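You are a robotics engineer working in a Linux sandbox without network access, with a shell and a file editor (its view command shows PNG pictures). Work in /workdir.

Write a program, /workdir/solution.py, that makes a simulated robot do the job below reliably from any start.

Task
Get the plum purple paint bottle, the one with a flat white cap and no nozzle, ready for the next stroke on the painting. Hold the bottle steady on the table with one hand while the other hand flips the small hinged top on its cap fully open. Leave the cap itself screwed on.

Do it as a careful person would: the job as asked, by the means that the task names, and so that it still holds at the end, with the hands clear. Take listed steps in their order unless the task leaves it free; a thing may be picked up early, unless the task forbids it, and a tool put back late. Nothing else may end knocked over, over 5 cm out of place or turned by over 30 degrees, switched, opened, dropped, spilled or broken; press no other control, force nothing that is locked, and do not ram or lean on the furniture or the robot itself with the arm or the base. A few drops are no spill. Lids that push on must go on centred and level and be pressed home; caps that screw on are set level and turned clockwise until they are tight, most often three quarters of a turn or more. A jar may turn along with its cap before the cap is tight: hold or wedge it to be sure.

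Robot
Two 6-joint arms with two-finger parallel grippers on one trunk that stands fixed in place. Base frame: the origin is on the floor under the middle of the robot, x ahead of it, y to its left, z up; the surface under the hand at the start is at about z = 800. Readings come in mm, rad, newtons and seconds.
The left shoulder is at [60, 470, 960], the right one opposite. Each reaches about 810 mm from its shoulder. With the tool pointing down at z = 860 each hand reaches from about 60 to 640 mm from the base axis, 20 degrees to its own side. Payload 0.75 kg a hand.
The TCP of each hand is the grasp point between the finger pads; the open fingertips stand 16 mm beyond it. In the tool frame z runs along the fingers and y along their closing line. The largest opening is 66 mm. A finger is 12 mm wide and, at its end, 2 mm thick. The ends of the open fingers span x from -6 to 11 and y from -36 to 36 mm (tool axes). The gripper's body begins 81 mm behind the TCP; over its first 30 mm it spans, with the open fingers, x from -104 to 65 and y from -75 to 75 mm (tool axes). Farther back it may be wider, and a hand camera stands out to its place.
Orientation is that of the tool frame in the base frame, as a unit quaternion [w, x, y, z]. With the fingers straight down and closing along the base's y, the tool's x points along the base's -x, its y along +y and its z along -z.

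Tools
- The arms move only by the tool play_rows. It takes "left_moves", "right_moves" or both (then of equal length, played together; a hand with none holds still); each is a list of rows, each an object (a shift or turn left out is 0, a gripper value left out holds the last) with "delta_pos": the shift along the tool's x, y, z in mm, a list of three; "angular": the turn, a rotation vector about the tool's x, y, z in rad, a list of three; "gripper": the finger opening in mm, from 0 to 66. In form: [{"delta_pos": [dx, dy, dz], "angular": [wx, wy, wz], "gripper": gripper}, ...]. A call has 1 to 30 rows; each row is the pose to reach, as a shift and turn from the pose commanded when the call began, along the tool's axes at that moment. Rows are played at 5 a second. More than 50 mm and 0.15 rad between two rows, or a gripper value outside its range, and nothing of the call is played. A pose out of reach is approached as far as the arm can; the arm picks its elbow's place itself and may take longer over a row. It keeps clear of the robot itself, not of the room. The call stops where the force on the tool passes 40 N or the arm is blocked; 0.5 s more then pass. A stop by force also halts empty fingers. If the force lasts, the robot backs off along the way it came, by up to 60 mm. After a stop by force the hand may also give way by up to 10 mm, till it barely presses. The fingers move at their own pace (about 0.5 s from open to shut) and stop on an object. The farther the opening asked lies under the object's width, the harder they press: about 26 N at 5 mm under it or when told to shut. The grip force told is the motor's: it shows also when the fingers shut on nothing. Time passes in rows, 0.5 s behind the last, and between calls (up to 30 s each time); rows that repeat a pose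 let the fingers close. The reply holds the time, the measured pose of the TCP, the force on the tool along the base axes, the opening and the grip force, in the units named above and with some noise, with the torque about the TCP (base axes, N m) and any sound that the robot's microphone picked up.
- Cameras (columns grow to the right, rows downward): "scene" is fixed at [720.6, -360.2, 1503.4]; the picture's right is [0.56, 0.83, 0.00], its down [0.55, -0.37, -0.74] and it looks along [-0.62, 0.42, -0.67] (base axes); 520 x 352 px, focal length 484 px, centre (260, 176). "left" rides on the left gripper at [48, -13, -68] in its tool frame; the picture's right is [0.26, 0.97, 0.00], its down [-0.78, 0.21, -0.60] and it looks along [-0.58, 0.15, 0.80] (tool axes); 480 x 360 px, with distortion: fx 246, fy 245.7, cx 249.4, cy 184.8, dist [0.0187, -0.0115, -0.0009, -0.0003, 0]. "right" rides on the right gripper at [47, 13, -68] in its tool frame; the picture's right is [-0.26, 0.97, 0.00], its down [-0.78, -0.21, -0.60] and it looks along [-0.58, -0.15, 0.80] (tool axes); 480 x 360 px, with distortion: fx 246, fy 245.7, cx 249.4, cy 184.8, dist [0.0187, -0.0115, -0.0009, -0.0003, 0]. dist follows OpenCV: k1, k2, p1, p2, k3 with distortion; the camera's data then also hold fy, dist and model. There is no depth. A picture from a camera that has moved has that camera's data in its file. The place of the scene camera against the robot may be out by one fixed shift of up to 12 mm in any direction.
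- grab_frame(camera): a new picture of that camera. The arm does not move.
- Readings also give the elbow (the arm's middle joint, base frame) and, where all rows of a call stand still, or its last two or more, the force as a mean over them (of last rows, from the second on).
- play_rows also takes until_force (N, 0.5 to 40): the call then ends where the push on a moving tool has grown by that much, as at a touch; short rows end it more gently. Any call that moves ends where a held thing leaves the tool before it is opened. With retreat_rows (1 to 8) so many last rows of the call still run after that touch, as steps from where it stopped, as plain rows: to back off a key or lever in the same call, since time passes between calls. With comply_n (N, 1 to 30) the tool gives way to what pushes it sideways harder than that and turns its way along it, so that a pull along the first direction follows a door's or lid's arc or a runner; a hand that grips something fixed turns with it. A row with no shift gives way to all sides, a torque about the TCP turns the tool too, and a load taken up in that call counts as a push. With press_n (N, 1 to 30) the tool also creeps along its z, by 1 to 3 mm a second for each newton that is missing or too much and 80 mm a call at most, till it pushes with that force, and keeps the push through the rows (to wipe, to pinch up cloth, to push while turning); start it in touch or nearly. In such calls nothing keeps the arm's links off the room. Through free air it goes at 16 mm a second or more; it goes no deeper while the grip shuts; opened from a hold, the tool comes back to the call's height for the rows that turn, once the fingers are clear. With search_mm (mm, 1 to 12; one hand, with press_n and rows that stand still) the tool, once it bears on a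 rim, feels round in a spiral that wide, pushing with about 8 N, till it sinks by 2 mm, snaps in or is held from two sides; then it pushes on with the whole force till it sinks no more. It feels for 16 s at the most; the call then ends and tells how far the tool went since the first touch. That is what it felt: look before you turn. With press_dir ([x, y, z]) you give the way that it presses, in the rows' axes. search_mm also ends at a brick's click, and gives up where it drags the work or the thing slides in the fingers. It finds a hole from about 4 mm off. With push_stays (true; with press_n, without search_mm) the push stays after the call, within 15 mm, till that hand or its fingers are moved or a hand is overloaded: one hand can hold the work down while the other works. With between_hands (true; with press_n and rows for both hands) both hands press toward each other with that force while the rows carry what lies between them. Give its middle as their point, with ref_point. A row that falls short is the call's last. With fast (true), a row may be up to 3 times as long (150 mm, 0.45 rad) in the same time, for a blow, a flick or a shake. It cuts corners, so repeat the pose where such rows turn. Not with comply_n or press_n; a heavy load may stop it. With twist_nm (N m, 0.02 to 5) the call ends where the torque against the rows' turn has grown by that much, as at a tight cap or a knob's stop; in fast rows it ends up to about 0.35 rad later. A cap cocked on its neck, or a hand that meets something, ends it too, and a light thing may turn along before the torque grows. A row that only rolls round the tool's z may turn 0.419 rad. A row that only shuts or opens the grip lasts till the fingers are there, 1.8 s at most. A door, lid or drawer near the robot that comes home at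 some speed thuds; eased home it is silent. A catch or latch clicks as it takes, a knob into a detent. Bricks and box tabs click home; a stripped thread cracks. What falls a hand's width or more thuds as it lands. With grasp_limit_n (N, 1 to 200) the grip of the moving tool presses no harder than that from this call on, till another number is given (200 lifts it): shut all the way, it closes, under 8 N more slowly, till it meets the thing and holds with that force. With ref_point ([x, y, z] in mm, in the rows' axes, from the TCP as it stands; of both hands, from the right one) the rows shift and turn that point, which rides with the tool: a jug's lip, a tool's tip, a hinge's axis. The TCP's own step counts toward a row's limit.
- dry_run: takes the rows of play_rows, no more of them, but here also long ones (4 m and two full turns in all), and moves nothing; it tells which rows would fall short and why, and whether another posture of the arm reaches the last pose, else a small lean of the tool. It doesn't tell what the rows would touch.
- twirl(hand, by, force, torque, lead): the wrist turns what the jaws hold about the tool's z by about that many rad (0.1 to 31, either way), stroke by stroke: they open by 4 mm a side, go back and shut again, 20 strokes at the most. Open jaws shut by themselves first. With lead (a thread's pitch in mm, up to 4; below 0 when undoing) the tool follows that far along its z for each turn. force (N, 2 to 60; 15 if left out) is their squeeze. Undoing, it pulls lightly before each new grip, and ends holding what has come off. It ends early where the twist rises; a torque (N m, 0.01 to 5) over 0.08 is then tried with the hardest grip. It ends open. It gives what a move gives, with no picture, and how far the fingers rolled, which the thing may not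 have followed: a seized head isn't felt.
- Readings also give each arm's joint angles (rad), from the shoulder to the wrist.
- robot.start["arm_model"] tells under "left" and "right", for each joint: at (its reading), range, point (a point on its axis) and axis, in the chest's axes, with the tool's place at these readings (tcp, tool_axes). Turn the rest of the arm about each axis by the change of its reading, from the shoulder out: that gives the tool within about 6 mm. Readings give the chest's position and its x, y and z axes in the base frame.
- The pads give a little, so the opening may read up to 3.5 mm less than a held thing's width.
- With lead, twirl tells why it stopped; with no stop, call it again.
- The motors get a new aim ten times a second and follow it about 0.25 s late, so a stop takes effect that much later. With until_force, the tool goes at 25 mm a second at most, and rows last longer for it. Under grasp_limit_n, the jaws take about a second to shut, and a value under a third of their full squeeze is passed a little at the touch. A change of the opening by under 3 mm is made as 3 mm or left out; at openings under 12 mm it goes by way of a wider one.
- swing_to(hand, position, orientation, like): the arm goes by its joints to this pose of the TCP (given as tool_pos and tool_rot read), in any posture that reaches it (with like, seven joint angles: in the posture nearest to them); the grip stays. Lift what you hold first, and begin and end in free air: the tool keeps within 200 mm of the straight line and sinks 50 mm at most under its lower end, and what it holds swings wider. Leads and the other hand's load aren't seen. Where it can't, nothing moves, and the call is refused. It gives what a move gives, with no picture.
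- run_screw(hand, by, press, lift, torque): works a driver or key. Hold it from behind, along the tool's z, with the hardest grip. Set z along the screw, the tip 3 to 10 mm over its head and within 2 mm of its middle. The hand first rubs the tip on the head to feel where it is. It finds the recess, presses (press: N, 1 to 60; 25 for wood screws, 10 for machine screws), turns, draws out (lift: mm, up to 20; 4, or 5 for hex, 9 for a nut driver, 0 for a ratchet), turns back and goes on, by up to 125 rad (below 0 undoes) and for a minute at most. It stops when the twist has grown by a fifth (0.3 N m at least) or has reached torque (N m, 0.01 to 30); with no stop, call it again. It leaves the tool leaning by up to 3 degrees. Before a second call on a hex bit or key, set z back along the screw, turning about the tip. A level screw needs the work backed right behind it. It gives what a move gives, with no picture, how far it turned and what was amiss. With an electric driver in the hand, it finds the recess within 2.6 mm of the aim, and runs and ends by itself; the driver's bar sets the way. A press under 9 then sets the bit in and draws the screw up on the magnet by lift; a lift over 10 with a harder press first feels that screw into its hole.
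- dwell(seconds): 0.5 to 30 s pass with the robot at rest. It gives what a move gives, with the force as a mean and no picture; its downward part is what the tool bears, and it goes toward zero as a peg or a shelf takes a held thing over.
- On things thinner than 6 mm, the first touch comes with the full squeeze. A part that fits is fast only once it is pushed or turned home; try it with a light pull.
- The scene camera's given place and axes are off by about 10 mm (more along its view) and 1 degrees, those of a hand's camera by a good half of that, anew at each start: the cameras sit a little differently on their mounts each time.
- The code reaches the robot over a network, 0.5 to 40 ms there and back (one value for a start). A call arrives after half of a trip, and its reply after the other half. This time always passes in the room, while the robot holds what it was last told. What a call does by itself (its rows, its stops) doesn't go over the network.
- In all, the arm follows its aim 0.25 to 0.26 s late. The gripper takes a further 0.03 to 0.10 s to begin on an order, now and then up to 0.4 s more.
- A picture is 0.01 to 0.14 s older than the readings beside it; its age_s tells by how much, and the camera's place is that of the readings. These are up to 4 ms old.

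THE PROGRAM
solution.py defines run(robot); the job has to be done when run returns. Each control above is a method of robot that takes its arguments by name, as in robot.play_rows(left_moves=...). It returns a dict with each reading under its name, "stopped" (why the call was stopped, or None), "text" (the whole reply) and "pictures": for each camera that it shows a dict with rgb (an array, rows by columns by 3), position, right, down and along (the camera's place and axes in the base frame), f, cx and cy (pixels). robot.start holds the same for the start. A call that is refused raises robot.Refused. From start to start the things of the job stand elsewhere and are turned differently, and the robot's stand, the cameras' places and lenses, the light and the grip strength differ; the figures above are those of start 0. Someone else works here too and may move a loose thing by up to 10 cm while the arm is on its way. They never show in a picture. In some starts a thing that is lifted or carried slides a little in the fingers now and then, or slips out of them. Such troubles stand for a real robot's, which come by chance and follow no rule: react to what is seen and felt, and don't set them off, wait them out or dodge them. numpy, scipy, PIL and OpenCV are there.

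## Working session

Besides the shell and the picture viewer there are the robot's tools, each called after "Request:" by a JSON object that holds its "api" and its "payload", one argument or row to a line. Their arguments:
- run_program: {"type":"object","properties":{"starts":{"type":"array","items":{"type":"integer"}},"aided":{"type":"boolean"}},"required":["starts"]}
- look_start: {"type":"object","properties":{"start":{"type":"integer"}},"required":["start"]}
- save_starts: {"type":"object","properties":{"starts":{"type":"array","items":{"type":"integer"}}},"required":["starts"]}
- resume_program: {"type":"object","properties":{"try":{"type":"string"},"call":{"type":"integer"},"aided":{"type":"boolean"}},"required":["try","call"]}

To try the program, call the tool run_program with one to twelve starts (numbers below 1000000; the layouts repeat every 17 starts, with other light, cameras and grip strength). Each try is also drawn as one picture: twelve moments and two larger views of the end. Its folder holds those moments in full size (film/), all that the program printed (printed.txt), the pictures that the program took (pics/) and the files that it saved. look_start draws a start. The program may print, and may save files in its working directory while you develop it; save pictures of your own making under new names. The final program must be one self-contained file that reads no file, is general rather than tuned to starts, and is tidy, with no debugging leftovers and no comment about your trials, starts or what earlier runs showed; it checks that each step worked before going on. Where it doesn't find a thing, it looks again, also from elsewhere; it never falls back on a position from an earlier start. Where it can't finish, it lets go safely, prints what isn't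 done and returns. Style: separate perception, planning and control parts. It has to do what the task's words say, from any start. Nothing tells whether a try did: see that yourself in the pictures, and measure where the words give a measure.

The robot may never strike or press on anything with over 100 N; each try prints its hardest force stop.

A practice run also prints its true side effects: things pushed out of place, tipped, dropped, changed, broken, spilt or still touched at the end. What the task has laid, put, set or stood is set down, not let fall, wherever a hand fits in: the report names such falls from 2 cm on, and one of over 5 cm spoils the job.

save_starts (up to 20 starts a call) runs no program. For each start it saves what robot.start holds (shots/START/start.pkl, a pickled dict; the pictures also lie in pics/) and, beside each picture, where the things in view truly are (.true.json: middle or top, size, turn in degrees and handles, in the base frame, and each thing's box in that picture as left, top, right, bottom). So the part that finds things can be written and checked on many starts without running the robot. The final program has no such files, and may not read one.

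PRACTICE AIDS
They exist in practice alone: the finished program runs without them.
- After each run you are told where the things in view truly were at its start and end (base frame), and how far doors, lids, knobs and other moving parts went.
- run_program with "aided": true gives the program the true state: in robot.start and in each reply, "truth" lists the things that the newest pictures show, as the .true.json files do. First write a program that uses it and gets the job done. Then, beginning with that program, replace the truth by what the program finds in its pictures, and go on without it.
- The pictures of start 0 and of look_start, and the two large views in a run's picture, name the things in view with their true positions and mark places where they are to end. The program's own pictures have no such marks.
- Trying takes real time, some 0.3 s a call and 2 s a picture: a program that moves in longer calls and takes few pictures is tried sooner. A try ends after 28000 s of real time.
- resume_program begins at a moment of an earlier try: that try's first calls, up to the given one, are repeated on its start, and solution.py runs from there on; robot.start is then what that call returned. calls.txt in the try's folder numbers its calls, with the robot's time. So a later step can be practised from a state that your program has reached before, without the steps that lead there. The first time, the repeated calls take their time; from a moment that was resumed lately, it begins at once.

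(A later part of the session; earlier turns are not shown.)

```bash
cd /workdir && sed -n 860,1304p solution.py
```

```text
    LAG = np.array([[-3.0, -4.5, 0.0, -7.7, -2.0, -5.0, -4.0], [3.0, 10.6, 0.0, 11.0, 5.0, 3.0, 3.5]]) / 1e3
    LAG_PER_MM = np.array([[0.0, -70.0, 0.0, -13.0, 0.0, 0.0, 0.0], [0.0, -25.0, 0.0, -17.0, 0.0, 0.0, 0.0]]) / 1e6

    def __init__(self, link, hand):
        start = link.robot.start
        self.link, self.hand = link, hand
        self.kin = Kinematics(start["arm_model"][hand], np.array(start["chest position"]), start["chest axes"])
        self.lag, self.aim = self.LAG, self.joints

    def read(self, name):
        return np.array(self.link.state[f"{self.hand}_{name}"], float)

    @property
    def joints(self):
        return self.kin.inverse(*self.pose, self.read("joint angles"))

    @property
    def pose(self):
        return self.read("tool_pos"), matrix_of(self.read("tool_rot"))

    @property
    def gap(self):
        return float(self.read("finger_gap"))

    @property
    def balls(self):
        return arm_balls(self.kin, self.joints)

    def aim_for(self, q, way):
        """The aim that brings the joints to q as they fall (way -1) or rise (way 1)."""
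        falling, rising = self.lag + self.LAG_PER_MM * abs(self.kin.jacobian(q)[2, 1])
        return np.clip(q + (rising + falling + way * (rising - falling)) / 2, *self.kin.limits.T)

    def command(self, name, aim, **arguments):
        stopped = self.link.call(name, **arguments)["stopped"]
        self.aim = self.joints if stopped else aim
        if stopped:
            raise Setback(f"the {self.hand} arm was stopped: {stopped}")

    def swing(self, joints):
        """Go by the joints through free air."""
        self.lag = self.LAG
        aim = self.aim_for(joints, np.clip((joints - self.joints) / 0.05, -1, 1))
        position, axes = self.kin.forward(aim)
        self.command("swing_to", aim, hand=self.hand, position=position.tolist(), orientation=quaternion_of(axes),
                     like=aim.tolist())

    def play(self, aims, gap=None, **options):
        """Play a list of joint aims."""
        aims = self.spaced(aims)
        for first in range(0, len(aims), 30):
            origin, axes = self.kin.forward(self.aim)
            batch, rows = aims[first:first + 30], []
            for position, tool in map(self.kin.forward, batch):
                rows.append({"delta_pos": (axes.T @ (position - origin)).tolist(),
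                             "angular": rotvec_of(axes.T @ tool).tolist()})
                if gap is not None:
                    rows[-1]["gripper"] = float(gap)
            self.command("play_rows", batch[-1], **{f"{self.hand}_moves": rows}, **options)

    def spaced(self, aims):
        """Put in rows wherever a step would be too long for the robot."""
        rows, last = [], self.aim
        for aim in aims:
            (p0, r0), (p1, r1) = self.kin.forward(last), self.kin.forward(aim)
            count = int(max(np.linalg.norm(p1 - p0) / 45.0, np.linalg.norm(rotvec_of(r0.T @ r1)) / 0.13)) + 1
            rows += [last + (aim - last) * k / count for k in range(1, count + 1)]
            last = aim
        return rows

    def follow(self, poses, step=25.0, free=True):
        """Take the tool along straight lines through poses; in free air the lags are learned on."""
        start, tool = self.pose
        begin = at = self.joints
        aims, way = [self.aim], np.zeros(7)
        for position, axes in poses:
            swivel = rotvec_of(tool.T @ axes)
            count = int(max(np.linalg.norm(position - start) / step, np.linalg.norm(swivel) / 0.07)) + 1
            for share in np.arange(1, count + 1) / count:
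                q = self.kin.inverse(start + share * (position - start), tool @ turn(share * swivel), at)
                moving = np.abs(q - at) > self.STILL
                way, at = np.where(moving, np.sign(q - at), way), np.where(moving, q, at)
                aims.append(np.where(moving, self.aim_for(q, way), aims[-1]))
            start, tool = position, axes
        self.play(aims[1:])
        if free:
            self.learn_lag(begin, at, way)

    def learn_lag(self, begin, goal, way):
        """Lead each joint on by part of what it fell short, and a little more where it stuck."""
        now = self.joints
        stuck = np.abs(now - begin) < self.STILL
        short = np.abs(way) * np.clip(goal - now + 0.002 * way * stuck, -0.015, 0.015)
        self.lag = self.lag + np.where(way == [[-1.0], [1.0]], 0.55, 0.2) * short

    def settle(self, pose, within, tries=3, step=25.0):
        """Move to a pose and correct what is left over, till it is within so much along each tool axis."""
        for _ in range(tries):
            self.follow([pose], step)
            if np.all(np.abs((self.pose[0] - pose[0]) @ pose[1]) < within):
                break

    def shift(self, offsets, step=25.0):
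        """Go through offsets from where the tool is, without turning it."""
        position, axes = self.pose
        self.follow([(position + offset, axes) for offset in offsets], step)

    def bear_down(self, depth):
        """Aim a little lower, with the joints set so that their friction resists being lifted."""
        position, axes = self.pose
        q = self.kin.inverse(position - UP * depth, axes, self.joints)
        sinks = np.clip(-self.kin.jacobian(q)[2] / 150.0, -1.0, 1.0)
        self.play([self.aim_for(q, 0.7 * sinks)] * 2)

    def grip(self, gap, rows, **options):
        self.play([self.aim] * rows, gap, **options)


class Holder:
    """The hand that steadies the bottle; `bottle` is where its own camera puts it."""

    FORCE = 20.0

    def __init__(self, arm, sight, heading, bottle):
        self.arm, self.sight, self.heading = arm, sight, heading
        self.bottle = bottle.but(top=np.r_[bottle.top[:2], TABLE_Z + BOTTLE_HEIGHT], axis=UP)

    def pose(self, spot):
        return hold_pose(self.heading, self.bottle, spot)

    def look(self, spread):
        seen = self.sight.track(self.arm.hand, self.bottle, spread)
        if seen is None:
            raise Setback("the holding hand did not find the bottle where it had stood")
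        return seen

    def come_near(self):
        """Go down in front of the bottle and line up with it."""
        self.arm.settle(self.pose(HOLD_FAR), 4.0, 2)
        self.bottle = self.look(35.0)
        self.arm.settle(self.pose((HOLD_HEIGHT, 65.0)), 4.0, 2)
        self.bottle = self.look(15.0)

    def take_hold(self):
        """Put the open fingers round the bottle, centre them on it and shut them."""
        for back in (30.0, 0.0, 0.0, 0.0):
            self.arm.settle(self.pose((HOLD_HEIGHT, back)), (5.0, 1.0, 3.0), step=12.0)
            waist = self.look(6.0).at(HOLD_HEIGHT)
            self.bottle = self.bottle.but(top=self.bottle.top + (waist - self.bottle.at(HOLD_HEIGHT)) * [1, 1, 0])
            position, axes = self.arm.pose
            _, aside, ahead = np.abs((waist - position) @ axes)
            if back == 0.0 and aside < 1.0:
                break
        if aside > 3.0 or ahead > 10.0:
            raise Setback("the holding hand could not be centred on the bottle")
        self.arm.grip(0.0, 6, grasp_limit_n=self.FORCE)
        self.arm.bear_down(4.0)
        self.check()

    def check(self):
        if not -7.0 < self.arm.gap - 2 * BODY[:, 0].max() < 2.0:
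            raise Setback("the bottle is not between the holding fingers")

    def leave(self):
        """Open the fingers and draw them straight back, then up."""
        if self.arm.gap < OPEN_GAP - 1.0:
            self.arm.grip(OPEN_GAP, 4)
        back = -level_dir(self.heading)
        done = (self.arm.pose[0] - self.bottle.top) @ back
        if done < 60.0:
            self.arm.shift([back * (70.0 - done)], 12.0)
        position = self.arm.pose[0]
        done = (position - self.bottle.top) @ back
        self.arm.shift([back * (HOLD_FAR[1] - done), back * (160.0 - done) + UP * (TABLE_Z + 225.0 - position[2])])


class Flipper:
    """The hand that works the lid with its lower finger; `bottle` is where its own camera puts it."""

    def __init__(self, arm, sight, heading, bottle):
        self.arm, self.sight, self.heading, self.bottle = arm, sight, heading, bottle

    def pose(self, spot):
        return flip_pose(self.arm.hand, self.heading, self.bottle, spot)

    def push(self, spots, free=False):
        self.arm.follow([self.pose(spot) for spot in spots], 4.0, free)

    @property
    def nail(self):
        """Where the finger's leading spot has got to, in the cap's frame."""
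        position, axes = self.arm.pose
        return self.bottle.local(position + axes @ nail_point(self.arm.hand, self.heading, self.bottle.tab), CAP_PART)

    def look(self, spread):
        seen = self.sight.track(self.arm.hand, self.bottle, spread)
        if seen is None:
            raise Setback("the flipping hand did not find the cap where it had stood")
        self.bottle = seen

    def look_at_lid(self):
        """Take over the lid's angle and the bottle's place from a picture; tells whether it showed them."""
        seen = self.sight.lid(self.arm.hand, self.bottle)
        if seen:
            self.bottle = seen.but(tab=self.bottle.tab, lid=max(seen.lid, 0.0))
        return seen is not None

    def measure_lid(self):
        """The lid's angle, seen from here or else from farther back."""
        for spot in (FLIP_AWAY, FLIP_FAR):
            if self.look_at_lid():
                return self.bottle.lid
            self.arm.follow([self.pose(spot)], 10.0)
        if not self.look_at_lid():
            raise Setback("the lid could not be made out")
        return self.bottle.lid

    def come_near(self):
        """Go down in front of the cap and find it anew, with its lid if that may be raised."""
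        self.arm.follow([self.pose(FLIP_FAR)])
        self.look(35.0)
        if self.bottle.lid > 0.0:
            self.measure_lid()

    def lift_tab(self):
        """Lay the fingertip against the cap under the tab and raise it until the lid snaps free."""
        for spot in (FLIP_NEAR, BELOW_TAB):
            self.arm.settle(self.pose(spot), (2.0, 2.5, 2.0))
            self.look(8.0)
        self.arm.settle(self.pose(BESIDE_CAP), (3.0, 2.5, 3.0))
        self.push([AGAINST_CAP])
        if self.nail[2] < CAP[0, 1] + 4.0:
            raise Setback("the finger came so low that it might catch under the cap")
        for spots, height in ((PRY, 0.0), (RAISE, 11.0)):
            for spot in spots:
                if self.nail[2] < height:
                    self.push([spot])
        self.arm.follow([self.pose(spot) for spot in OFF_TAB], 6.0, free=False)

    def push_to_stop(self):
        """Go on in short steps with a look after each; tells whether the lid was seen to come to its stop."""
        for spot in TO_STOP:
            seen, reached = self.sight.lid(self.arm.hand, self.bottle), lid_angle_at(self.nail)
            angle = min(seen.lid, reached + 4.0) if seen else 0.0
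            if reached > LID_OPEN + 8.0:
                return angle > LID_OPEN - 4.0
            if angle > LID_OPEN - 4.0:
                self.push(way_to_stop(self.nail, angle))
                return True
            self.push([spot])
        return False

    def swing_lid(self):
        """Reach in under the raised lid, push it over and back off; tells whether it was seen at its stop."""
        before, under = way_under_lid(self.bottle.lid)
        self.arm.settle(self.pose(before), 2.5)
        self.push([under], free=True)
        self.push(SWEEP, free=True)
        at_stop = self.push_to_stop()
        self.arm.follow([self.pose(spot) for spot in BACK_OFF], 10.0, free=False)
        return at_stop

    def back_out(self):
        """Draw the finger out from under the tab or the lid, wherever it is."""
        height = self.nail[2]
        self.arm.follow([self.pose((FLIP_AWAY[0], height, back)) for back in (15.0, FLIP_AWAY[2])], 15.0, free=False)

    def leave(self):
        self.back_out()
        self.arm.follow([self.pose((FLIP_AWAY[0], 65.0, FLIP_AWAY[2]))])


# ======================================================================================
# The job
# ======================================================================================

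class Job:
    """The steps in their order; `bottle` is the latest that is known, `near` lists the hands close to it."""

    def __init__(self, robot):
        self.link = Link(robot)
        self.arms = {hand: Arm(self.link, hand) for hand in HANDS}
        self.kins = {hand: arm.kin for hand, arm in self.arms.items()}
        self.sight = Sight(self.link)
        self.bottle, self.near = None, []

    def swing(self, hand, goal):
        """Take a hand to a posture, clear of the bottle and of the other arm, unless it is there."""
        arm, obstacles = self.arms[hand], self.arms[other(hand)].balls
        if np.abs(goal - arm.joints).max() < 0.03 and np.linalg.norm(arm.kin.forward(goal)[0] - arm.pose[0]) < 5.0:
            return
        if self.bottle:
            obstacles = np.vstack([obstacles, bottle_balls(self.bottle.top, held=bool(self.near))])
        for rank in range(4):
            routes = plan_swings(arm.kin, arm.joints, goal, obstacles)
            with suppress(Setback):
                for joints in routes[min(rank, len(routes) - 1)]:
                    arm.swing(joints)
                return
        raise Setback(f"the {hand} arm found no way through")

    def swing_to_pose(self, hand, pose):
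        found = posture(self.kins[hand], *pose)
        if found is None:
            raise Setback(f"the {hand} hand cannot reach the bottle")
        self.swing(hand, found[0])

    def draw_back(self, spot=WORK_MIDDLE, reach=300.0):
        """Take both hands back towards their shoulders, the lower one first."""
        for hand in sorted(HANDS, key=lambda hand: self.arms[hand].pose[0][2]):
            self.swing(hand, lookout(self.kins[hand], spot, reach))

    def locate(self):
        """Find the bottle on the table; a lid that is already raised keeps its known state."""
        for aside, reach in ((0.0, 300.0), (0.0, 380.0), (150.0, 260.0), (-150.0, 260.0)):
            self.draw_back(WORK_MIDDLE + [0.0, aside, 0.0], reach)
            top = self.sight.search()
            if top is not None:
                raised = self.bottle and self.bottle.lid > LID_SHUT
                self.bottle = self.bottle.but(top=top, axis=UP) if raised else Bottle(top)
                return
        raise Setback("the plum bottle was not found")

    def go_above(self, hand, spot, obstacles):
        """Put a hand's camera over a spot; tells whether the arm can."""
        goal = plan_top_view(hand, self.kins[hand], spot, obstacles)
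        if goal is not None:
            self.swing(hand, goal)
        return goal is not None

    def survey(self):
        """Look straight down on the cap to see which way its tab points."""
        for hand in sorted(HANDS, key=lambda hand: np.linalg.norm(self.bottle.top - self.kins[hand].shoulder)):
            spot = self.bottle.top
            for spread in (60.0, 25.0, 25.0, 25.0):
                if not self.go_above(hand, spot, self.arms[other(hand)].balls):
                    break
                seen, spot = self.sight.from_above(hand, self.bottle, spread)
                if seen is None:
                    raise Setback("the bottle was not where it had been seen")
                self.bottle = seen
                if seen.tab is not None:
                    return
            self.draw_back()
        raise Setback("the tab of the hinged top could not be made out")

    def watch(self, hand):
        """Make sure from above that the bottle has been neither moved nor turned."""
        seen, _ = self.sight.from_above(hand, self.bottle, 60.0)
        if seen is None:
            raise Setback("the bottle is no longer where it stood")
        moved = np.linalg.norm((seen.top - self.bottle.top)[:2])
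        turned = 0.0 if seen.tab is None else wrap(seen.tab - self.bottle.tab)
        self.bottle = seen.but(tab=self.bottle.tab + turned)
        if moved > 35.0 or abs(turned) > 25.0:
            raise Setback("the bottle has been moved")

    def hold(self, plan):
        """One hand takes hold of the bottle while the other watches from above."""
        arm = self.arms[other(plan.flipper)]
        holder = Holder(arm, self.sight, plan.hold_heading, self.bottle)
        self.swing_to_pose(arm.hand, holder.pose(HOLD_READY))
        way = [arm_balls(arm.kin, posture(arm.kin, *holder.pose(spot))[0]) for spot in (HOLD_FAR, HOLD_ON)]
        watched = self.go_above(plan.flipper, self.bottle.top, np.vstack(way + [arm.balls]))
        if watched:
            self.watch(plan.flipper)
        self.near.append(holder)
        holder.come_near()
        holder.take_hold()
        if watched:
            self.watch(plan.flipper)
        return holder

    def flip(self, plan, holder):
        """The other hand snaps the lid free and swings it over, as often as it takes."""
        plan = plan_job(self.kins, self.bottle, plan) or plan
        flipper = Flipper(self.arms[plan.flipper], self.sight, plan.flip_heading, self.bottle)
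        self.swing_to_pose(plan.flipper, flipper.pose(FLIP_READY))
        self.near.append(flipper)
        flipper.come_near()
        for stroke in range(6):
            holder.check()
            before, at_stop = flipper.bottle.lid, False
            self.bottle = self.bottle.but(lid=max(before, LID_LIFTED))
            try:
                if before < LID_AJAR:
                    flipper.lift_tab()
                else:
                    at_stop = flipper.swing_lid()
            except Setback as setback:
                print(f"Setback: {setback}.")
                flipper.back_out()
            self.bottle = self.bottle.but(lid=flipper.measure_lid())
            # A lid that faces the camera may read low, so one seen at its stop need only have stayed back.
            doubt = 30.0 if at_stop else 15.0 if before > LID_OPEN - 15.0 else 6.0
            if self.bottle.lid > LID_OPEN - doubt:
                return
            if stroke >= 2 and self.bottle.lid < LID_SHUT:
                break
        raise Setback(f"the hinged top only got to {self.bottle.lid:.0f} degrees")

    def attempt(self):
        """One go at the job that ends with the hands clear; tells whether the hinged top got open."""
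        try:
            self.locate()
            self.survey()
            plan = plan_job(self.kins, self.bottle)
            if plan is None:
                raise Setback("the two hands cannot both get at the bottle")
            self.flip(plan, self.hold(plan))
            return True
        except Setback as setback:
            print(f"Setback: {setback}.")
            return False
        finally:
            self.clear_away()

    def clear_away(self):
        """Take the flipping hand away, then the holding one, and draw both back."""
        steps, self.near = [worker.leave for worker in reversed(self.near)] + [self.draw_back], []
        for step in steps:
            for _ in range(3):
                try:
                    step()
                    break
                except Setback as setback:
                    print(f"While clearing away, {setback}.")

    def report(self):
        """With the hands clear, look whether the bottle still stands where it was worked on."""
        top = None
        with suppress(Setback):
            top = self.sight.search()
        if top is not None and np.linalg.norm((top - self.bottle.top)[:2]) < 50.0:
            print("Done: the bottle stands free, with its hinged top fully open.")
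        else:
            print("Not sure: the hinged top was opened, but the bottle is no longer seen standing in its place.")


def run(robot):
    job = Job(robot)
    if any(job.attempt() for _ in range(ATTEMPTS)):
        job.report()
    else:
        print("Not done: the hinged top of the plum bottle is not fully open.")
```

Request:
{"api": "run_program", "payload": {
  "starts": [400,401,402,403,404,405,406,407,408,409,410,411]
}}

```text
start 400: the program ran to its end; ended at 82 s after 55 calls; force stops 0; side effects: none; picture: runs/034_start400/film.png
truly, at the start (base frame, mm): plum paint bottle middle [561.0, 20.0, 880.0], turned -129.0 degrees; plum flip top middle [561.0, 20.0, 967.0], turned to -0.0 degrees (shut 0.0, open 130.0); plum bottle cap middle [561.0, 20.0, 956.0], turned -129.0 degrees; sky blue cup lid middle [681.0, 284.0, 894.0], turned -90.0 degrees
truly, at the end (base frame, mm): plum paint bottle middle [562.0, 20.0, 880.0], turned -129.0 degrees; plum flip top middle [583.0, 3.0, 975.0], turned to 130.0 degrees (shut 0.0, open 130.0); plum bottle cap middle [562.0, 20.0, 956.0], turned -129.0 degrees
truly, parts that move: plum flip top turns from 0 (shut) to 130 (open) degrees: -0 at the start, -0 to 130 on the way, 130 at the end; teal nozzle tip turns from 0 (shut) to 130 (open) degrees: -0 at the start, -0 to -0 on the way, -0 at the end; mint flip top turns from 0 (shut) to 130 (open) degrees: -0 at the start, -0 to -0 on the way, -0 at the end
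Done: the bottle stands free, with its hinged top fully open.

start 401: the program ran to its end; ended at 76 s after 58 calls; force stops 0; side effects: none; picture: runs/034_start401/film.png
truly, at the start (base frame, mm): plum paint bottle middle [436.0, -73.0, 880.0], turned 33.0 degrees; plum flip top middle [436.0, -73.0, 967.0], turned to -0.0 degrees (shut 0.0, open 130.0); plum bottle cap middle [436.0, -73.0, 956.0], turned 33.0 degrees
truly, at the end (base frame, mm): plum paint bottle middle [437.0, -73.0, 880.0], turned 31.0 degrees; plum flip top middle [422.0, -50.0, 975.0], turned to 130.0 degrees (shut 0.0, open 130.0); plum bottle cap middle [437.0, -73.0, 956.0], turned 31.0 degrees
truly, parts that move: plum flip top turns from 0 (shut) to 130 (open) degrees: -0 at the start, -0 to 130 on the way, 130 at the end; teal nozzle tip turns from 0 (shut) to 130 (open) degrees: -0 at the start, -0 to -0 on the way, -0 at the end
Done: the bottle stands free, with its hinged top fully open.

start 402: the program ran to its end; ended at 76 s after 55 calls; force stops 0; side effects: none; picture: runs/034_start402/film.png
truly, at the start (base frame, mm): plum paint bottle middle [326.0, -19.0, 880.0], turned -12.0 degrees; plum flip top middle [326.0, -19.0, 967.0], turned to -0.0 degrees (shut 0.0, open 130.0); plum bottle cap middle [326.0, -19.0, 956.0], turned -12.0 degrees
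truly, at the end (base frame, mm): plum paint bottle middle [326.0, -20.0, 880.0], turned -13.0 degrees; plum flip top middle [332.0, 7.0, 975.0], turned to 130.0 degrees (shut 0.0, open 130.0); plum bottle cap middle [326.0, -20.0, 956.0], turned -13.0 degrees; sky blue cup lid middle [581.0, 384.0, 894.0], turned -90.0 degrees; sky blue paint cup middle [581.0, 384.0, 847.0], turned -90.0 degrees
truly, parts that move: plum flip top turns from 0 (shut) to 130 (open) degrees: -0 at the start, -0 to 130 on the way, 130 at the end
Done: the bottle stands free, with its hinged top fully open.

start 403: the program ran to its end; ended at 81 s after 66 calls; force stops 0; side effects: none; picture: runs/034_start403/film.png
truly, at the start (base frame, mm): plum paint bottle middle [438.0, 38.0, 880.0], turned -122.0 degrees; plum flip top middle [438.0, 38.0, 967.0], turned to -0.0 degrees (shut 0.0, open 130.0); plum bottle cap middle [438.0, 38.0, 956.0], turned -122.0 degrees; sky blue cup lid middle [631.0, 334.0, 894.0], turned -90.0 degrees; sky blue paint cup middle [631.0, 334.0, 847.0], turned -90.0 degrees
truly, at the end (base frame, mm): plum paint bottle middle [438.0, 38.0, 880.0], turned -122.0 degrees; plum flip top middle [462.0, 24.0, 975.0], turned to 130.0 degrees (shut 0.0, open 130.0); plum bottle cap middle [438.0, 38.0, 956.0], turned -122.0 degrees
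truly, parts that move: plum flip top turns from 0 (shut) to 130 (open) degrees: -0 at the start, -0 to 130 on the way, 130 at the end
Done: the bottle stands free, with its hinged top fully open.

start 404: the program ran to its end; ended at 83 s after 62 calls; force stops 0; side effects: none; picture: runs/034_start404/film.png
truly, at the start (base frame, mm): plum paint bottle middle [414.0, -93.0, 880.0], turned 118.0 degrees; plum flip top middle [414.0, -93.0, 967.0], turned to -0.0 degrees (shut 0.0, open 130.0); plum bottle cap middle [414.0, -93.0, 956.0], turned 118.0 degrees
truly, at the end (base frame, mm): plum paint bottle middle [414.0, -93.0, 880.0], turned 116.0 degrees; plum flip top middle [389.0, -105.0, 975.0], turned to 130.0 degrees (shut 0.0, open 130.0); plum bottle cap middle [414.0, -93.0, 956.0], turned 116.0 degrees; sky blue cup lid middle [631.0, 334.0, 894.0], turned -90.0 degrees
truly, parts that move: plum flip top turns from 0 (shut) to 130 (open) degrees: -0 at the start, -0 to 130 on the way, 130 at the end
Done: the bottle stands free, with its hinged top fully open.

start 405: the program ran to its end; ended at 80 s after 64 calls; force stops 0; side effects: none; picture: runs/034_start405/film.png
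truly, at the start (base frame, mm): plum paint bottle middle [358.0, -127.0, 880.0], turned -95.0 degrees; plum flip top middle [358.0, -127.0, 967.0], turned to -0.0 degrees (shut 0.0, open 130.0); plum bottle cap middle [358.0, -127.0, 956.0], turned -95.0 degrees; sky blue cup lid middle [581.0, 334.0, 894.0], turned -90.0 degrees; aqua cup lid middle [623.0, 413.0, 886.0], turned 10.0 degrees; mint flip top middle [697.0, 426.0, 969.0], turned to -0.0 degrees (shut 0.0, open 130.0); mint bottle cap middle [697.0, 426.0, 957.0], turned -70.0 degrees; sky blue paint cup middle [581.0, 334.0, 847.0], turned -90.0 degrees; aqua paint cup middle [623.0, 413.0, 843.0], turned 10.0 degrees; viridian cup lid middle [670.0, 331.0, 898.0], turned -50.0 degrees; teal nozzle tip middle [730.0, 361.0, 990.0], turned to -0.0 degrees (shut 0.0, open 130.0); teal nozzle cap middle [734.0, 372.0, 972.0], turned 158.0 degrees; mint paint bottle middle [697.0, 426.0, 881.0], turned -70.0 degrees; viridian paint cup middle [670.0, 331.0, 849.0], turned -50.0 degrees; teal squeeze bottle middle [734.0, 372.0, 879.0], turned 158.0 degrees; blue nozzle tip middle [797.0, 343.0, 980.0], turned -90.0 degrees
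truly, at the end (base frame, mm): plum paint bottle middle [358.0, -126.0, 880.0], turned -96.0 degrees; plum flip top middle [385.0, -129.0, 975.0], turned to 130.0 degrees (shut 0.0, open 130.0); plum bottle cap middle [358.0, -126.0, 956.0], turned -96.0 degrees; sky blue cup lid middle [581.0, 334.0, 894.0], turned -90.0 degrees; sky blue paint cup middle [581.0, 334.0, 847.0], turned -90.0 degrees
truly, parts that move: plum flip top turns from 0 (shut) to 130 (open) degrees: -0 at the start, -0 to 130 on the way, 130 at the end; mint flip top turns from 0 (shut) to 130 (open) degrees: -0 at the start, -0 to -0 on the way, -0 at the end; teal nozzle tip turns from 0 (shut) to 130 (open) degrees: -0 at the start, -0 to -0 on the way, -0 at the end
Done: the bottle stands free, with its hinged top fully open.

start 406: the program ran to its end; ended at 78 s after 57 calls; force stops 0; side effects: none; picture: runs/034_start406/film.png
truly, at the start (base frame, mm): plum paint bottle middle [444.0, -74.0, 880.0], turned -86.0 degrees; plum flip top middle [444.0, -74.0, 967.0], turned to -0.0 degrees (shut 0.0, open 130.0); plum bottle cap middle [444.0, -74.0, 956.0], turned -86.0 degrees
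truly, at the end (base frame, mm): plum paint bottle middle [444.0, -74.0, 880.0], turned -86.0 degrees; plum flip top middle [472.0, -72.0, 975.0], turned to 130.0 degrees (shut 0.0, open 130.0); plum bottle cap middle [444.0, -74.0, 956.0], turned -86.0 degrees
truly, parts that move: plum flip top turns from 0 (shut) to 130 (open) degrees: -0 at the start, -0 to 130 on the way, 130 at the end
Done: the bottle stands free, with its hinged top fully open.

start 407: the program ran to its end; ended at 72 s after 54 calls; force stops 0; side effects: none; picture: runs/034_start407/film.png
truly, at the start (base frame, mm): plum paint bottle middle [428.0, -26.0, 880.0], turned -20.0 degrees; plum flip top middle [428.0, -26.0, 967.0], turned to -0.0 degrees (shut 0.0, open 130.0); plum bottle cap middle [428.0, -26.0, 956.0], turned -20.0 degrees
truly, at the end (base frame, mm): plum paint bottle middle [430.0, -26.0, 880.0], turned -19.0 degrees; plum flip top middle [439.0, 1.0, 975.0], turned to 130.0 degrees (shut 0.0, open 130.0); plum bottle cap middle [430.0, -26.0, 956.0], turned -19.0 degrees; sky blue cup lid middle [581.0, 384.0, 894.0], turned -90.0 degrees
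truly, parts that move: plum flip top turns from 0 (shut) to 130 (open) degrees: -0 at the start, -0 to 130 on the way, 130 at the end
Done: the bottle stands free, with its hinged top fully open.

start 408: the program ran to its end; ended at 72 s after 55 calls; force stops 0; side effects: none; picture: runs/034_start408/film.png
truly, at the start (base frame, mm): plum paint bottle middle [435.0, -69.0, 880.0], turned -51.0 degrees; plum flip top middle [435.0, -69.0, 967.0], turned to -0.0 degrees (shut 0.0, open 130.0); plum bottle cap middle [435.0, -69.0, 956.0], turned -51.0 degrees
truly, at the end (base frame, mm): plum paint bottle middle [436.0, -69.0, 880.0], turned -51.0 degrees; plum flip top middle [457.0, -52.0, 975.0], turned to 130.0 degrees (shut 0.0, open 130.0); plum bottle cap middle [436.0, -69.0, 956.0], turned -51.0 degrees; sky blue cup lid middle [631.0, 284.0, 894.0], turned -90.0 degrees
truly, parts that move: plum flip top turns from 0 (shut) to 130 (open) degrees: -0 at the start, -0 to 130 on the way, 130 at the end
Done: the bottle stands free, with its hinged top fully open.

start 409: the program ran to its end; ended at 82 s after 62 calls; force stops 0; side effects: none; picture: runs/034_start409/film.png
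truly, at the start (base frame, mm): plum paint bottle middle [529.0, -114.0, 880.0], turned 122.0 degrees; plum flip top middle [529.0, -114.0, 967.0], turned to -0.0 degrees (shut 0.0, open 130.0); plum bottle cap middle [529.0, -114.0, 956.0], turned 122.0 degrees
truly, at the end (base frame, mm): plum paint bottle middle [532.0, -113.0, 880.0], turned 120.0 degrees; plum flip top middle [509.0, -127.0, 975.0], turned to 130.0 degrees (shut 0.0, open 130.0); plum bottle cap middle [532.0, -113.0, 956.0], turned 120.0 degrees; sky blue cup lid middle [631.0, 284.0, 894.0], turned -90.0 degrees
truly, parts that move: plum flip top turns from 0 (shut) to 130 (open) degrees: -0 at the start, -0 to 130 on the way, 130 at the end
Done: the bottle stands free, with its hinged top fully open.

start 410: the program ran to its end; ended at 85 s after 67 calls; force stops 0; side effects: none; picture: runs/034_start410/film.png
truly, at the start (base frame, mm): plum paint bottle middle [378.0, -60.0, 880.0], turned 100.0 degrees; plum flip top middle [378.0, -60.0, 967.0], turned to -0.0 degrees (shut 0.0, open 130.0); plum bottle cap middle [378.0, -60.0, 956.0], turned 100.0 degrees
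truly, at the end (base frame, mm): plum paint bottle middle [378.0, -59.0, 880.0], turned 100.0 degrees; plum flip top middle [351.0, -64.0, 975.0], turned to 130.0 degrees (shut 0.0, open 130.0); plum bottle cap middle [378.0, -59.0, 956.0], turned 100.0 degrees
truly, parts that move: plum flip top turns from 0 (shut) to 130 (open) degrees: -0 at the start, -0 to 130 on the way, 130 at the end
Done: the bottle stands free, with its hinged top fully open.

start 411: the program ran to its end; ended at 75 s after 57 calls; force stops 0; side effects: none; picture: runs/034_start411/film.png
truly, at the start (base frame, mm): plum paint bottle middle [457.0, -113.0, 880.0], turned -77.0 degrees; plum flip top middle [457.0, -113.0, 967.0], turned to -0.0 degrees (shut 0.0, open 130.0); plum bottle cap middle [457.0, -113.0, 956.0], turned -77.0 degrees; sky blue cup lid middle [581.0, 384.0, 894.0], turned -90.0 degrees; aqua cup lid middle [623.0, 463.0, 886.0], turned 10.0 degrees; sky blue paint cup middle [581.0, 384.0, 847.0], turned -90.0 degrees; mint flip top middle [697.0, 476.0, 969.0], turned to -0.0 degrees (shut 0.0, open 130.0); mint bottle cap middle [697.0, 476.0, 957.0], turned -70.0 degrees; aqua paint cup middle [623.0, 463.0, 843.0], turned 10.0 degrees; viridian cup lid middle [669.0, 382.0, 898.0], turned -50.0 degrees; teal nozzle tip middle [730.0, 411.0, 990.0], turned to -0.0 degrees (shut 0.0, open 130.0); teal nozzle cap middle [734.0, 422.0, 972.0], turned 158.0 degrees; mint paint bottle middle [697.0, 476.0, 881.0], turned -70.0 degrees; viridian paint cup middle [669.0, 381.0, 849.0], turned -50.0 degrees; teal squeeze bottle middle [734.0, 422.0, 879.0], turned 158.0 degrees; blue nozzle tip middle [797.0, 393.0, 980.0], turned -90.0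 degrees
truly, at the end (base frame, mm): plum paint bottle middle [459.0, -114.0, 880.0], turned -76.0 degrees; plum flip top middle [486.0, -107.0, 975.0], turned to 130.0 degrees (shut 0.0, open 130.0); plum bottle cap middle [459.0, -114.0, 956.0], turned -76.0 degrees; sky blue cup lid middle [581.0, 384.0, 894.0], turned -90.0 degrees
truly, parts that move: plum flip top turns from 0 (shut) to 130 (open) degrees: -0 at the start, -0 to 130 on the way, 130 at the end; mint flip top turns from 0 (shut) to 130 (open) degrees: -0 at the start, -0 to -0 on the way, -0 at the end; teal nozzle tip turns from 0 (shut) to 130 (open) degrees: -0 at the start, -0 to -0 on the way, -0 at the end
Done: the bottle stands free, with its hinged top fully open.
```

Request:
{"api": "run_program", "payload": {
  "starts": [412,413,414,415,416,417,418,419,420,421,422,423]
}}

```text
start 412: the program ran to its end; ended at 74 s after 58 calls; force stops 0; side effects: none; picture: runs/035_start412/film.png
truly, at the start (base frame, mm): plum paint bottle middle [408.0, -25.0, 880.0], turned 82.0 degrees; plum flip top middle [408.0, -25.0, 967.0], turned to -0.0 degrees (shut 0.0, open 130.0); plum bottle cap middle [408.0, -25.0, 956.0], turned 82.0 degrees
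truly, at the end (base frame, mm): plum paint bottle middle [408.0, -25.0, 880.0], turned 82.0 degrees; plum flip top middle [381.0, -22.0, 975.0], turned to 130.0 degrees (shut 0.0, open 130.0); plum bottle cap middle [408.0, -25.0, 956.0], turned 82.0 degrees
truly, parts that move: plum flip top turns from 0 (shut) to 130 (open) degrees: -0 at the start, -0 to 130 on the way, 130 at the end
Done: the bottle stands free, with its hinged top fully open.

start 413: the program ran to its end; ended at 79 s after 60 calls; force stops 0; side effects: none; picture: runs/035_start413/film.png
truly, at the start (base frame, mm): plum paint bottle middle [459.0, 74.0, 880.0], turned -23.0 degrees; plum flip top middle [459.0, 74.0, 967.0], turned to -0.0 degrees (shut 0.0, open 130.0); plum bottle cap middle [459.0, 74.0, 956.0], turned -23.0 degrees; sky blue cup lid middle [631.0, 384.0, 894.0], turned -90.0 degrees
truly, at the end (base frame, mm): plum paint bottle middle [459.0, 74.0, 880.0], turned -23.0 degrees; plum flip top middle [469.0, 100.0, 975.0], turned to 130.0 degrees (shut 0.0, open 130.0); plum bottle cap middle [459.0, 74.0, 956.0], turned -23.0 degrees
truly, parts that move: plum flip top turns from 0 (shut) to 130 (open) degrees: -0 at the start, -0 to 130 on the way, 130 at the end; teal nozzle tip turns from 0 (shut) to 130 (open) degrees: -0 at the start, -0 to -0 on the way, -0 at the end
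Done: the bottle stands free, with its hinged top fully open.

start 414: the program ran to its end; ended at 80 s after 59 calls; force stops 0; side effects: none; picture: runs/035_start414/film.png
truly, at the start (base frame, mm): plum paint bottle middle [478.0, 5.0, 880.0], turned 70.0 degrees; plum flip top middle [478.0, 5.0, 967.0], turned to -0.0 degrees (shut 0.0, open 130.0); plum bottle cap middle [478.0, 5.0, 956.0], turned 70.0 degrees
truly, at the end (base frame, mm): plum paint bottle middle [478.0, 5.0, 880.0], turned 72.0 degrees; plum flip top middle [452.0, 14.0, 975.0], turned to 130.0 degrees (shut 0.0, open 130.0); plum bottle cap middle [478.0, 5.0, 956.0], turned 72.0 degrees
truly, parts that move: plum flip top turns from 0 (shut) to 130 (open) degrees: -0 at the start, -0 to 130 on the way, 130 at the end; teal nozzle tip turns from 0 (shut) to 130 (open) degrees: -0 at the start, -0 to -0 on the way, -0 at the end; mint flip top turns from 0 (shut) to 130 (open) degrees: -0 at the start, -0 to -0 on the way, -0 at the end
Done: the bottle stands free, with its hinged top fully open.

start 415: the program ran to its end; ended at 86 s after 65 calls; force stops 0; side effects: none; picture: runs/035_start415/film.png
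truly, at the start (base frame, mm): plum paint bottle middle [510.0, 17.0, 880.0], turned 114.0 degrees; plum flip top middle [510.0, 17.0, 967.0], turned to -0.0 degrees (shut 0.0, open 130.0); plum bottle cap middle [510.0, 17.0, 956.0], turned 114.0 degrees
truly, at the end (base frame, mm): plum paint bottle middle [511.0, 17.0, 880.0], turned 112.0 degrees; plum flip top middle [486.0, 7.0, 975.0], turned to 130.0 degrees (shut 0.0, open 130.0); plum bottle cap middle [511.0, 17.0, 956.0], turned 112.0 degrees
truly, parts that move: plum flip top turns from 0 (shut) to 130 (open) degrees: -0 at the start, -0 to 130 on the way, 130 at the end; teal nozzle tip turns from 0 (shut) to 130 (open) degrees: -0 at the start, -0 to -0 on the way, -0 at the end; mint flip top turns from 0 (shut) to 130 (open) degrees: -0 at the start, -0 to -0 on the way, -0 at the end
Done: the bottle stands free, with its hinged top fully open.

start 416: the program ran to its end; ended at 80 s after 62 calls; force stops 0; side effects: none; picture: runs/035_start416/film.png
truly, at the start (base frame, mm): plum paint bottle middle [488.0, -69.0, 880.0], turned 115.0 degrees; plum flip top middle [488.0, -69.0, 967.0], turned to -0.0 degrees (shut 0.0, open 130.0); plum bottle cap middle [488.0, -69.0, 956.0], turned 115.0 degrees
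truly, at the end (base frame, mm): plum paint bottle middle [489.0, -69.0, 880.0], turned 113.0 degrees; plum flip top middle [463.0, -80.0, 975.0], turned to 130.0 degrees (shut 0.0, open 130.0); plum bottle cap middle [489.0, -69.0, 956.0], turned 113.0 degrees; sky blue cup lid middle [631.0, 284.0, 894.0], turned -90.0 degrees
truly, parts that move: plum flip top turns from 0 (shut) to 130 (open) degrees: -0 at the start, -0 to 130 on the way, 130 at the end
Done: the bottle stands free, with its hinged top fully open.

start 417: the program ran to its end; ended at 78 s after 59 calls; force stops 0; side effects: none; picture: runs/035_start417/film.png
truly, at the start (base frame, mm): plum paint bottle middle [561.0, 20.0, 880.0], turned -129.0 degrees; plum flip top middle [561.0, 20.0, 967.0], turned to -0.0 degrees (shut 0.0, open 130.0); plum bottle cap middle [561.0, 20.0, 956.0], turned -129.0 degrees
truly, at the end (base frame, mm): plum paint bottle middle [562.0, 21.0, 880.0], turned -129.0 degrees; plum flip top middle [584.0, 3.0, 975.0], turned to 130.0 degrees (shut 0.0, open 130.0); plum bottle cap middle [562.0, 21.0, 956.0], turned -129.0 degrees
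truly, parts that move: plum flip top turns from 0 (shut) to 130 (open) degrees: -0 at the start, -0 to 130 on the way, 130 at the end; teal nozzle tip turns from 0 (shut) to 130 (open) degrees: -0 at the start, -0 to -0 on the way, -0 at the end; mint flip top turns from 0 (shut) to 130 (open) degrees: -0 at the start, -0 to -0 on the way, -0 at the end
Done: the bottle stands free, with its hinged top fully open.

start 418: the program ran to its end; ended at 76 s after 61 calls; force stops 0; side effects: none; picture: runs/035_start418/film.png
truly, at the start (base frame, mm): plum paint bottle middle [436.0, -73.0, 880.0], turned 33.0 degrees; plum flip top middle [436.0, -73.0, 967.0], turned to -0.0 degrees (shut 0.0, open 130.0); plum bottle cap middle [436.0, -73.0, 956.0], turned 33.0 degrees
truly, at the end (base frame, mm): plum paint bottle middle [437.0, -73.0, 880.0], turned 32.0 degrees; plum flip top middle [422.0, -50.0, 975.0], turned to 130.0 degrees (shut 0.0, open 130.0); plum bottle cap middle [437.0, -73.0, 956.0], turned 32.0 degrees
truly, parts that move: plum flip top turns from 0 (shut) to 130 (open) degrees: -0 at the start, -0 to 130 on the way, 130 at the end; teal nozzle tip turns from 0 (shut) to 130 (open) degrees: -0 at the start, -0 to -0 on the way, -0 at the end
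Done: the bottle stands free, with its hinged top fully open.

start 419: the program ran to its end; ended at 77 s after 58 calls; force stops 0; side effects: none; picture: runs/035_start419/film.png
truly, at the start (base frame, mm): plum paint bottle middle [326.0, -19.0, 880.0], turned -12.0 degrees; plum flip top middle [326.0, -19.0, 967.0], turned to -0.0 degrees (shut 0.0, open 130.0); plum bottle cap middle [326.0, -19.0, 956.0], turned -12.0 degrees
truly, at the end (base frame, mm): plum paint bottle middle [327.0, -20.0, 880.0], turned -13.0 degrees; plum flip top middle [333.0, 7.0, 975.0], turned to 130.0 degrees (shut 0.0, open 130.0); plum bottle cap middle [327.0, -20.0, 956.0], turned -13.0 degrees; sky blue cup lid middle [581.0, 384.0, 894.0], turned -90.0 degrees; sky blue paint cup middle [581.0, 384.0, 847.0], turned -90.0 degrees
truly, parts that move: plum flip top turns from 0 (shut) to 130 (open) degrees: -0 at the start, -0 to 130 on the way, 130 at the end
Done: the bottle stands free, with its hinged top fully open.

start 420: the program ran to its end; ended at 77 s after 61 calls; force stops 0; side effects: none; picture: runs/035_start420/film.png
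truly, at the start (base frame, mm): plum paint bottle middle [438.0, 38.0, 880.0], turned -122.0 degrees; plum flip top middle [438.0, 38.0, 967.0], turned to -0.0 degrees (shut 0.0, open 130.0); plum bottle cap middle [438.0, 38.0, 956.0], turned -122.0 degrees; sky blue cup lid middle [631.0, 334.0, 894.0], turned -90.0 degrees; sky blue paint cup middle [631.0, 334.0, 847.0], turned -90.0 degrees
truly, at the end (base frame, mm): plum paint bottle middle [439.0, 37.0, 880.0], turned -120.0 degrees; plum flip top middle [463.0, 23.0, 975.0], turned to 130.0 degrees (shut 0.0, open 130.0); plum bottle cap middle [439.0, 37.0, 956.0], turned -120.0 degrees
truly, parts that move: plum flip top turns from 0 (shut) to 130 (open) degrees: -0 at the start, -0 to 130 on the way, 130 at the end
Done: the bottle stands free, with its hinged top fully open.

start 421: the program ran to its end; ended at 80 s after 60 calls; force stops 0; side effects: none; picture: runs/035_start421/film.png
truly, at the start (base frame, mm): plum paint bottle middle [414.0, -93.0, 880.0], turned 118.0 degrees; plum flip top middle [414.0, -93.0, 967.0], turned to -0.0 degrees (shut 0.0, open 130.0); plum bottle cap middle [414.0, -93.0, 956.0], turned 118.0 degrees
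truly, at the end (base frame, mm): plum paint bottle middle [416.0, -92.0, 880.0], turned 117.0 degrees; plum flip top middle [392.0, -105.0, 975.0], turned to 130.0 degrees (shut 0.0, open 130.0); plum bottle cap middle [416.0, -92.0, 956.0], turned 117.0 degrees; sky blue cup lid middle [631.0, 334.0, 894.0], turned -90.0 degrees
truly, parts that move: plum flip top turns from 0 (shut) to 130 (open) degrees: -0 at the start, -0 to 130 on the way, 130 at the end
Done: the bottle stands free, with its hinged top fully open.

start 422: the program ran to its end; ended at 81 s after 63 calls; force stops 0; side effects: none; picture: runs/035_start422/film.png
truly, at the start (base frame, mm): plum paint bottle middle [358.0, -127.0, 880.0], turned -95.0 degrees; plum flip top middle [358.0, -127.0, 967.0], turned to -0.0 degrees (shut 0.0, open 130.0); plum bottle cap middle [358.0, -127.0, 956.0], turned -95.0 degrees; sky blue cup lid middle [581.0, 334.0, 894.0], turned -90.0 degrees; aqua cup lid middle [623.0, 413.0, 886.0], turned 10.0 degrees; mint flip top middle [697.0, 426.0, 969.0], turned to -0.0 degrees (shut 0.0, open 130.0); mint bottle cap middle [697.0, 426.0, 957.0], turned -70.0 degrees; sky blue paint cup middle [581.0, 334.0, 847.0], turned -90.0 degrees; aqua paint cup middle [623.0, 413.0, 843.0], turned 10.0 degrees; viridian cup lid middle [669.0, 332.0, 898.0], turned -50.0 degrees; teal nozzle tip middle [730.0, 361.0, 990.0], turned to -0.0 degrees (shut 0.0, open 130.0); teal nozzle cap middle [734.0, 372.0, 972.0], turned 158.0 degrees; mint paint bottle middle [697.0, 426.0, 881.0], turned -70.0 degrees; viridian paint cup middle [669.0, 331.0, 849.0], turned -50.0 degrees; canvas riser middle [680.0, -392.0, 830.0], turned -76.0 degrees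; teal squeeze bottle middle [734.0, 372.0, 879.0], turned 158.0 degrees
truly, at the end (base frame, mm): plum paint bottle middle [359.0, -127.0, 880.0], turned -95.0 degrees; plum flip top middle [386.0, -129.0, 975.0], turned to 130.0 degrees (shut 0.0, open 130.0); plum bottle cap middle [359.0, -127.0, 956.0], turned -95.0 degrees; sky blue cup lid middle [581.0, 334.0, 894.0], turned -90.0 degrees; sky blue paint cup middle [581.0, 334.0, 847.0], turned -90.0 degrees
truly, parts that move: plum flip top turns from 0 (shut) to 130 (open) degrees: -0 at the start, -0 to 130 on the way, 130 at the end; mint flip top turns from 0 (shut) to 130 (open) degrees: -0 at the start, -0 to -0 on the way, -0 at the end; teal nozzle tip turns from 0 (shut) to 130 (open) degrees: -0 at the start, -0 to -0 on the way, -0 at the end
Done: the bottle stands free, with its hinged top fully open.

start 423: the program ran to its end; ended at 74 s after 56 calls; force stops 0; side effects: none; picture: runs/035_start423/film.png
truly, at the start (base frame, mm): plum paint bottle middle [444.0, -74.0, 880.0], turned -86.0 degrees; plum flip top middle [444.0, -74.0, 967.0], turned to -0.0 degrees (shut 0.0, open 130.0); plum bottle cap middle [444.0, -74.0, 956.0], turned -86.0 degrees
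truly, at the end (base frame, mm): plum paint bottle middle [445.0, -73.0, 880.0], turned -85.0 degrees; plum flip top middle [473.0, -71.0, 975.0], turned to 130.0 degrees (shut 0.0, open 130.0); plum bottle cap middle [445.0, -73.0, 956.0], turned -85.0 degrees
truly, parts that move: plum flip top turns from 0 (shut) to 130 (open) degrees: -0 at the start, -0 to 130 on the way, 130 at the end
Done: the bottle stands free, with its hinged top fully open.
```

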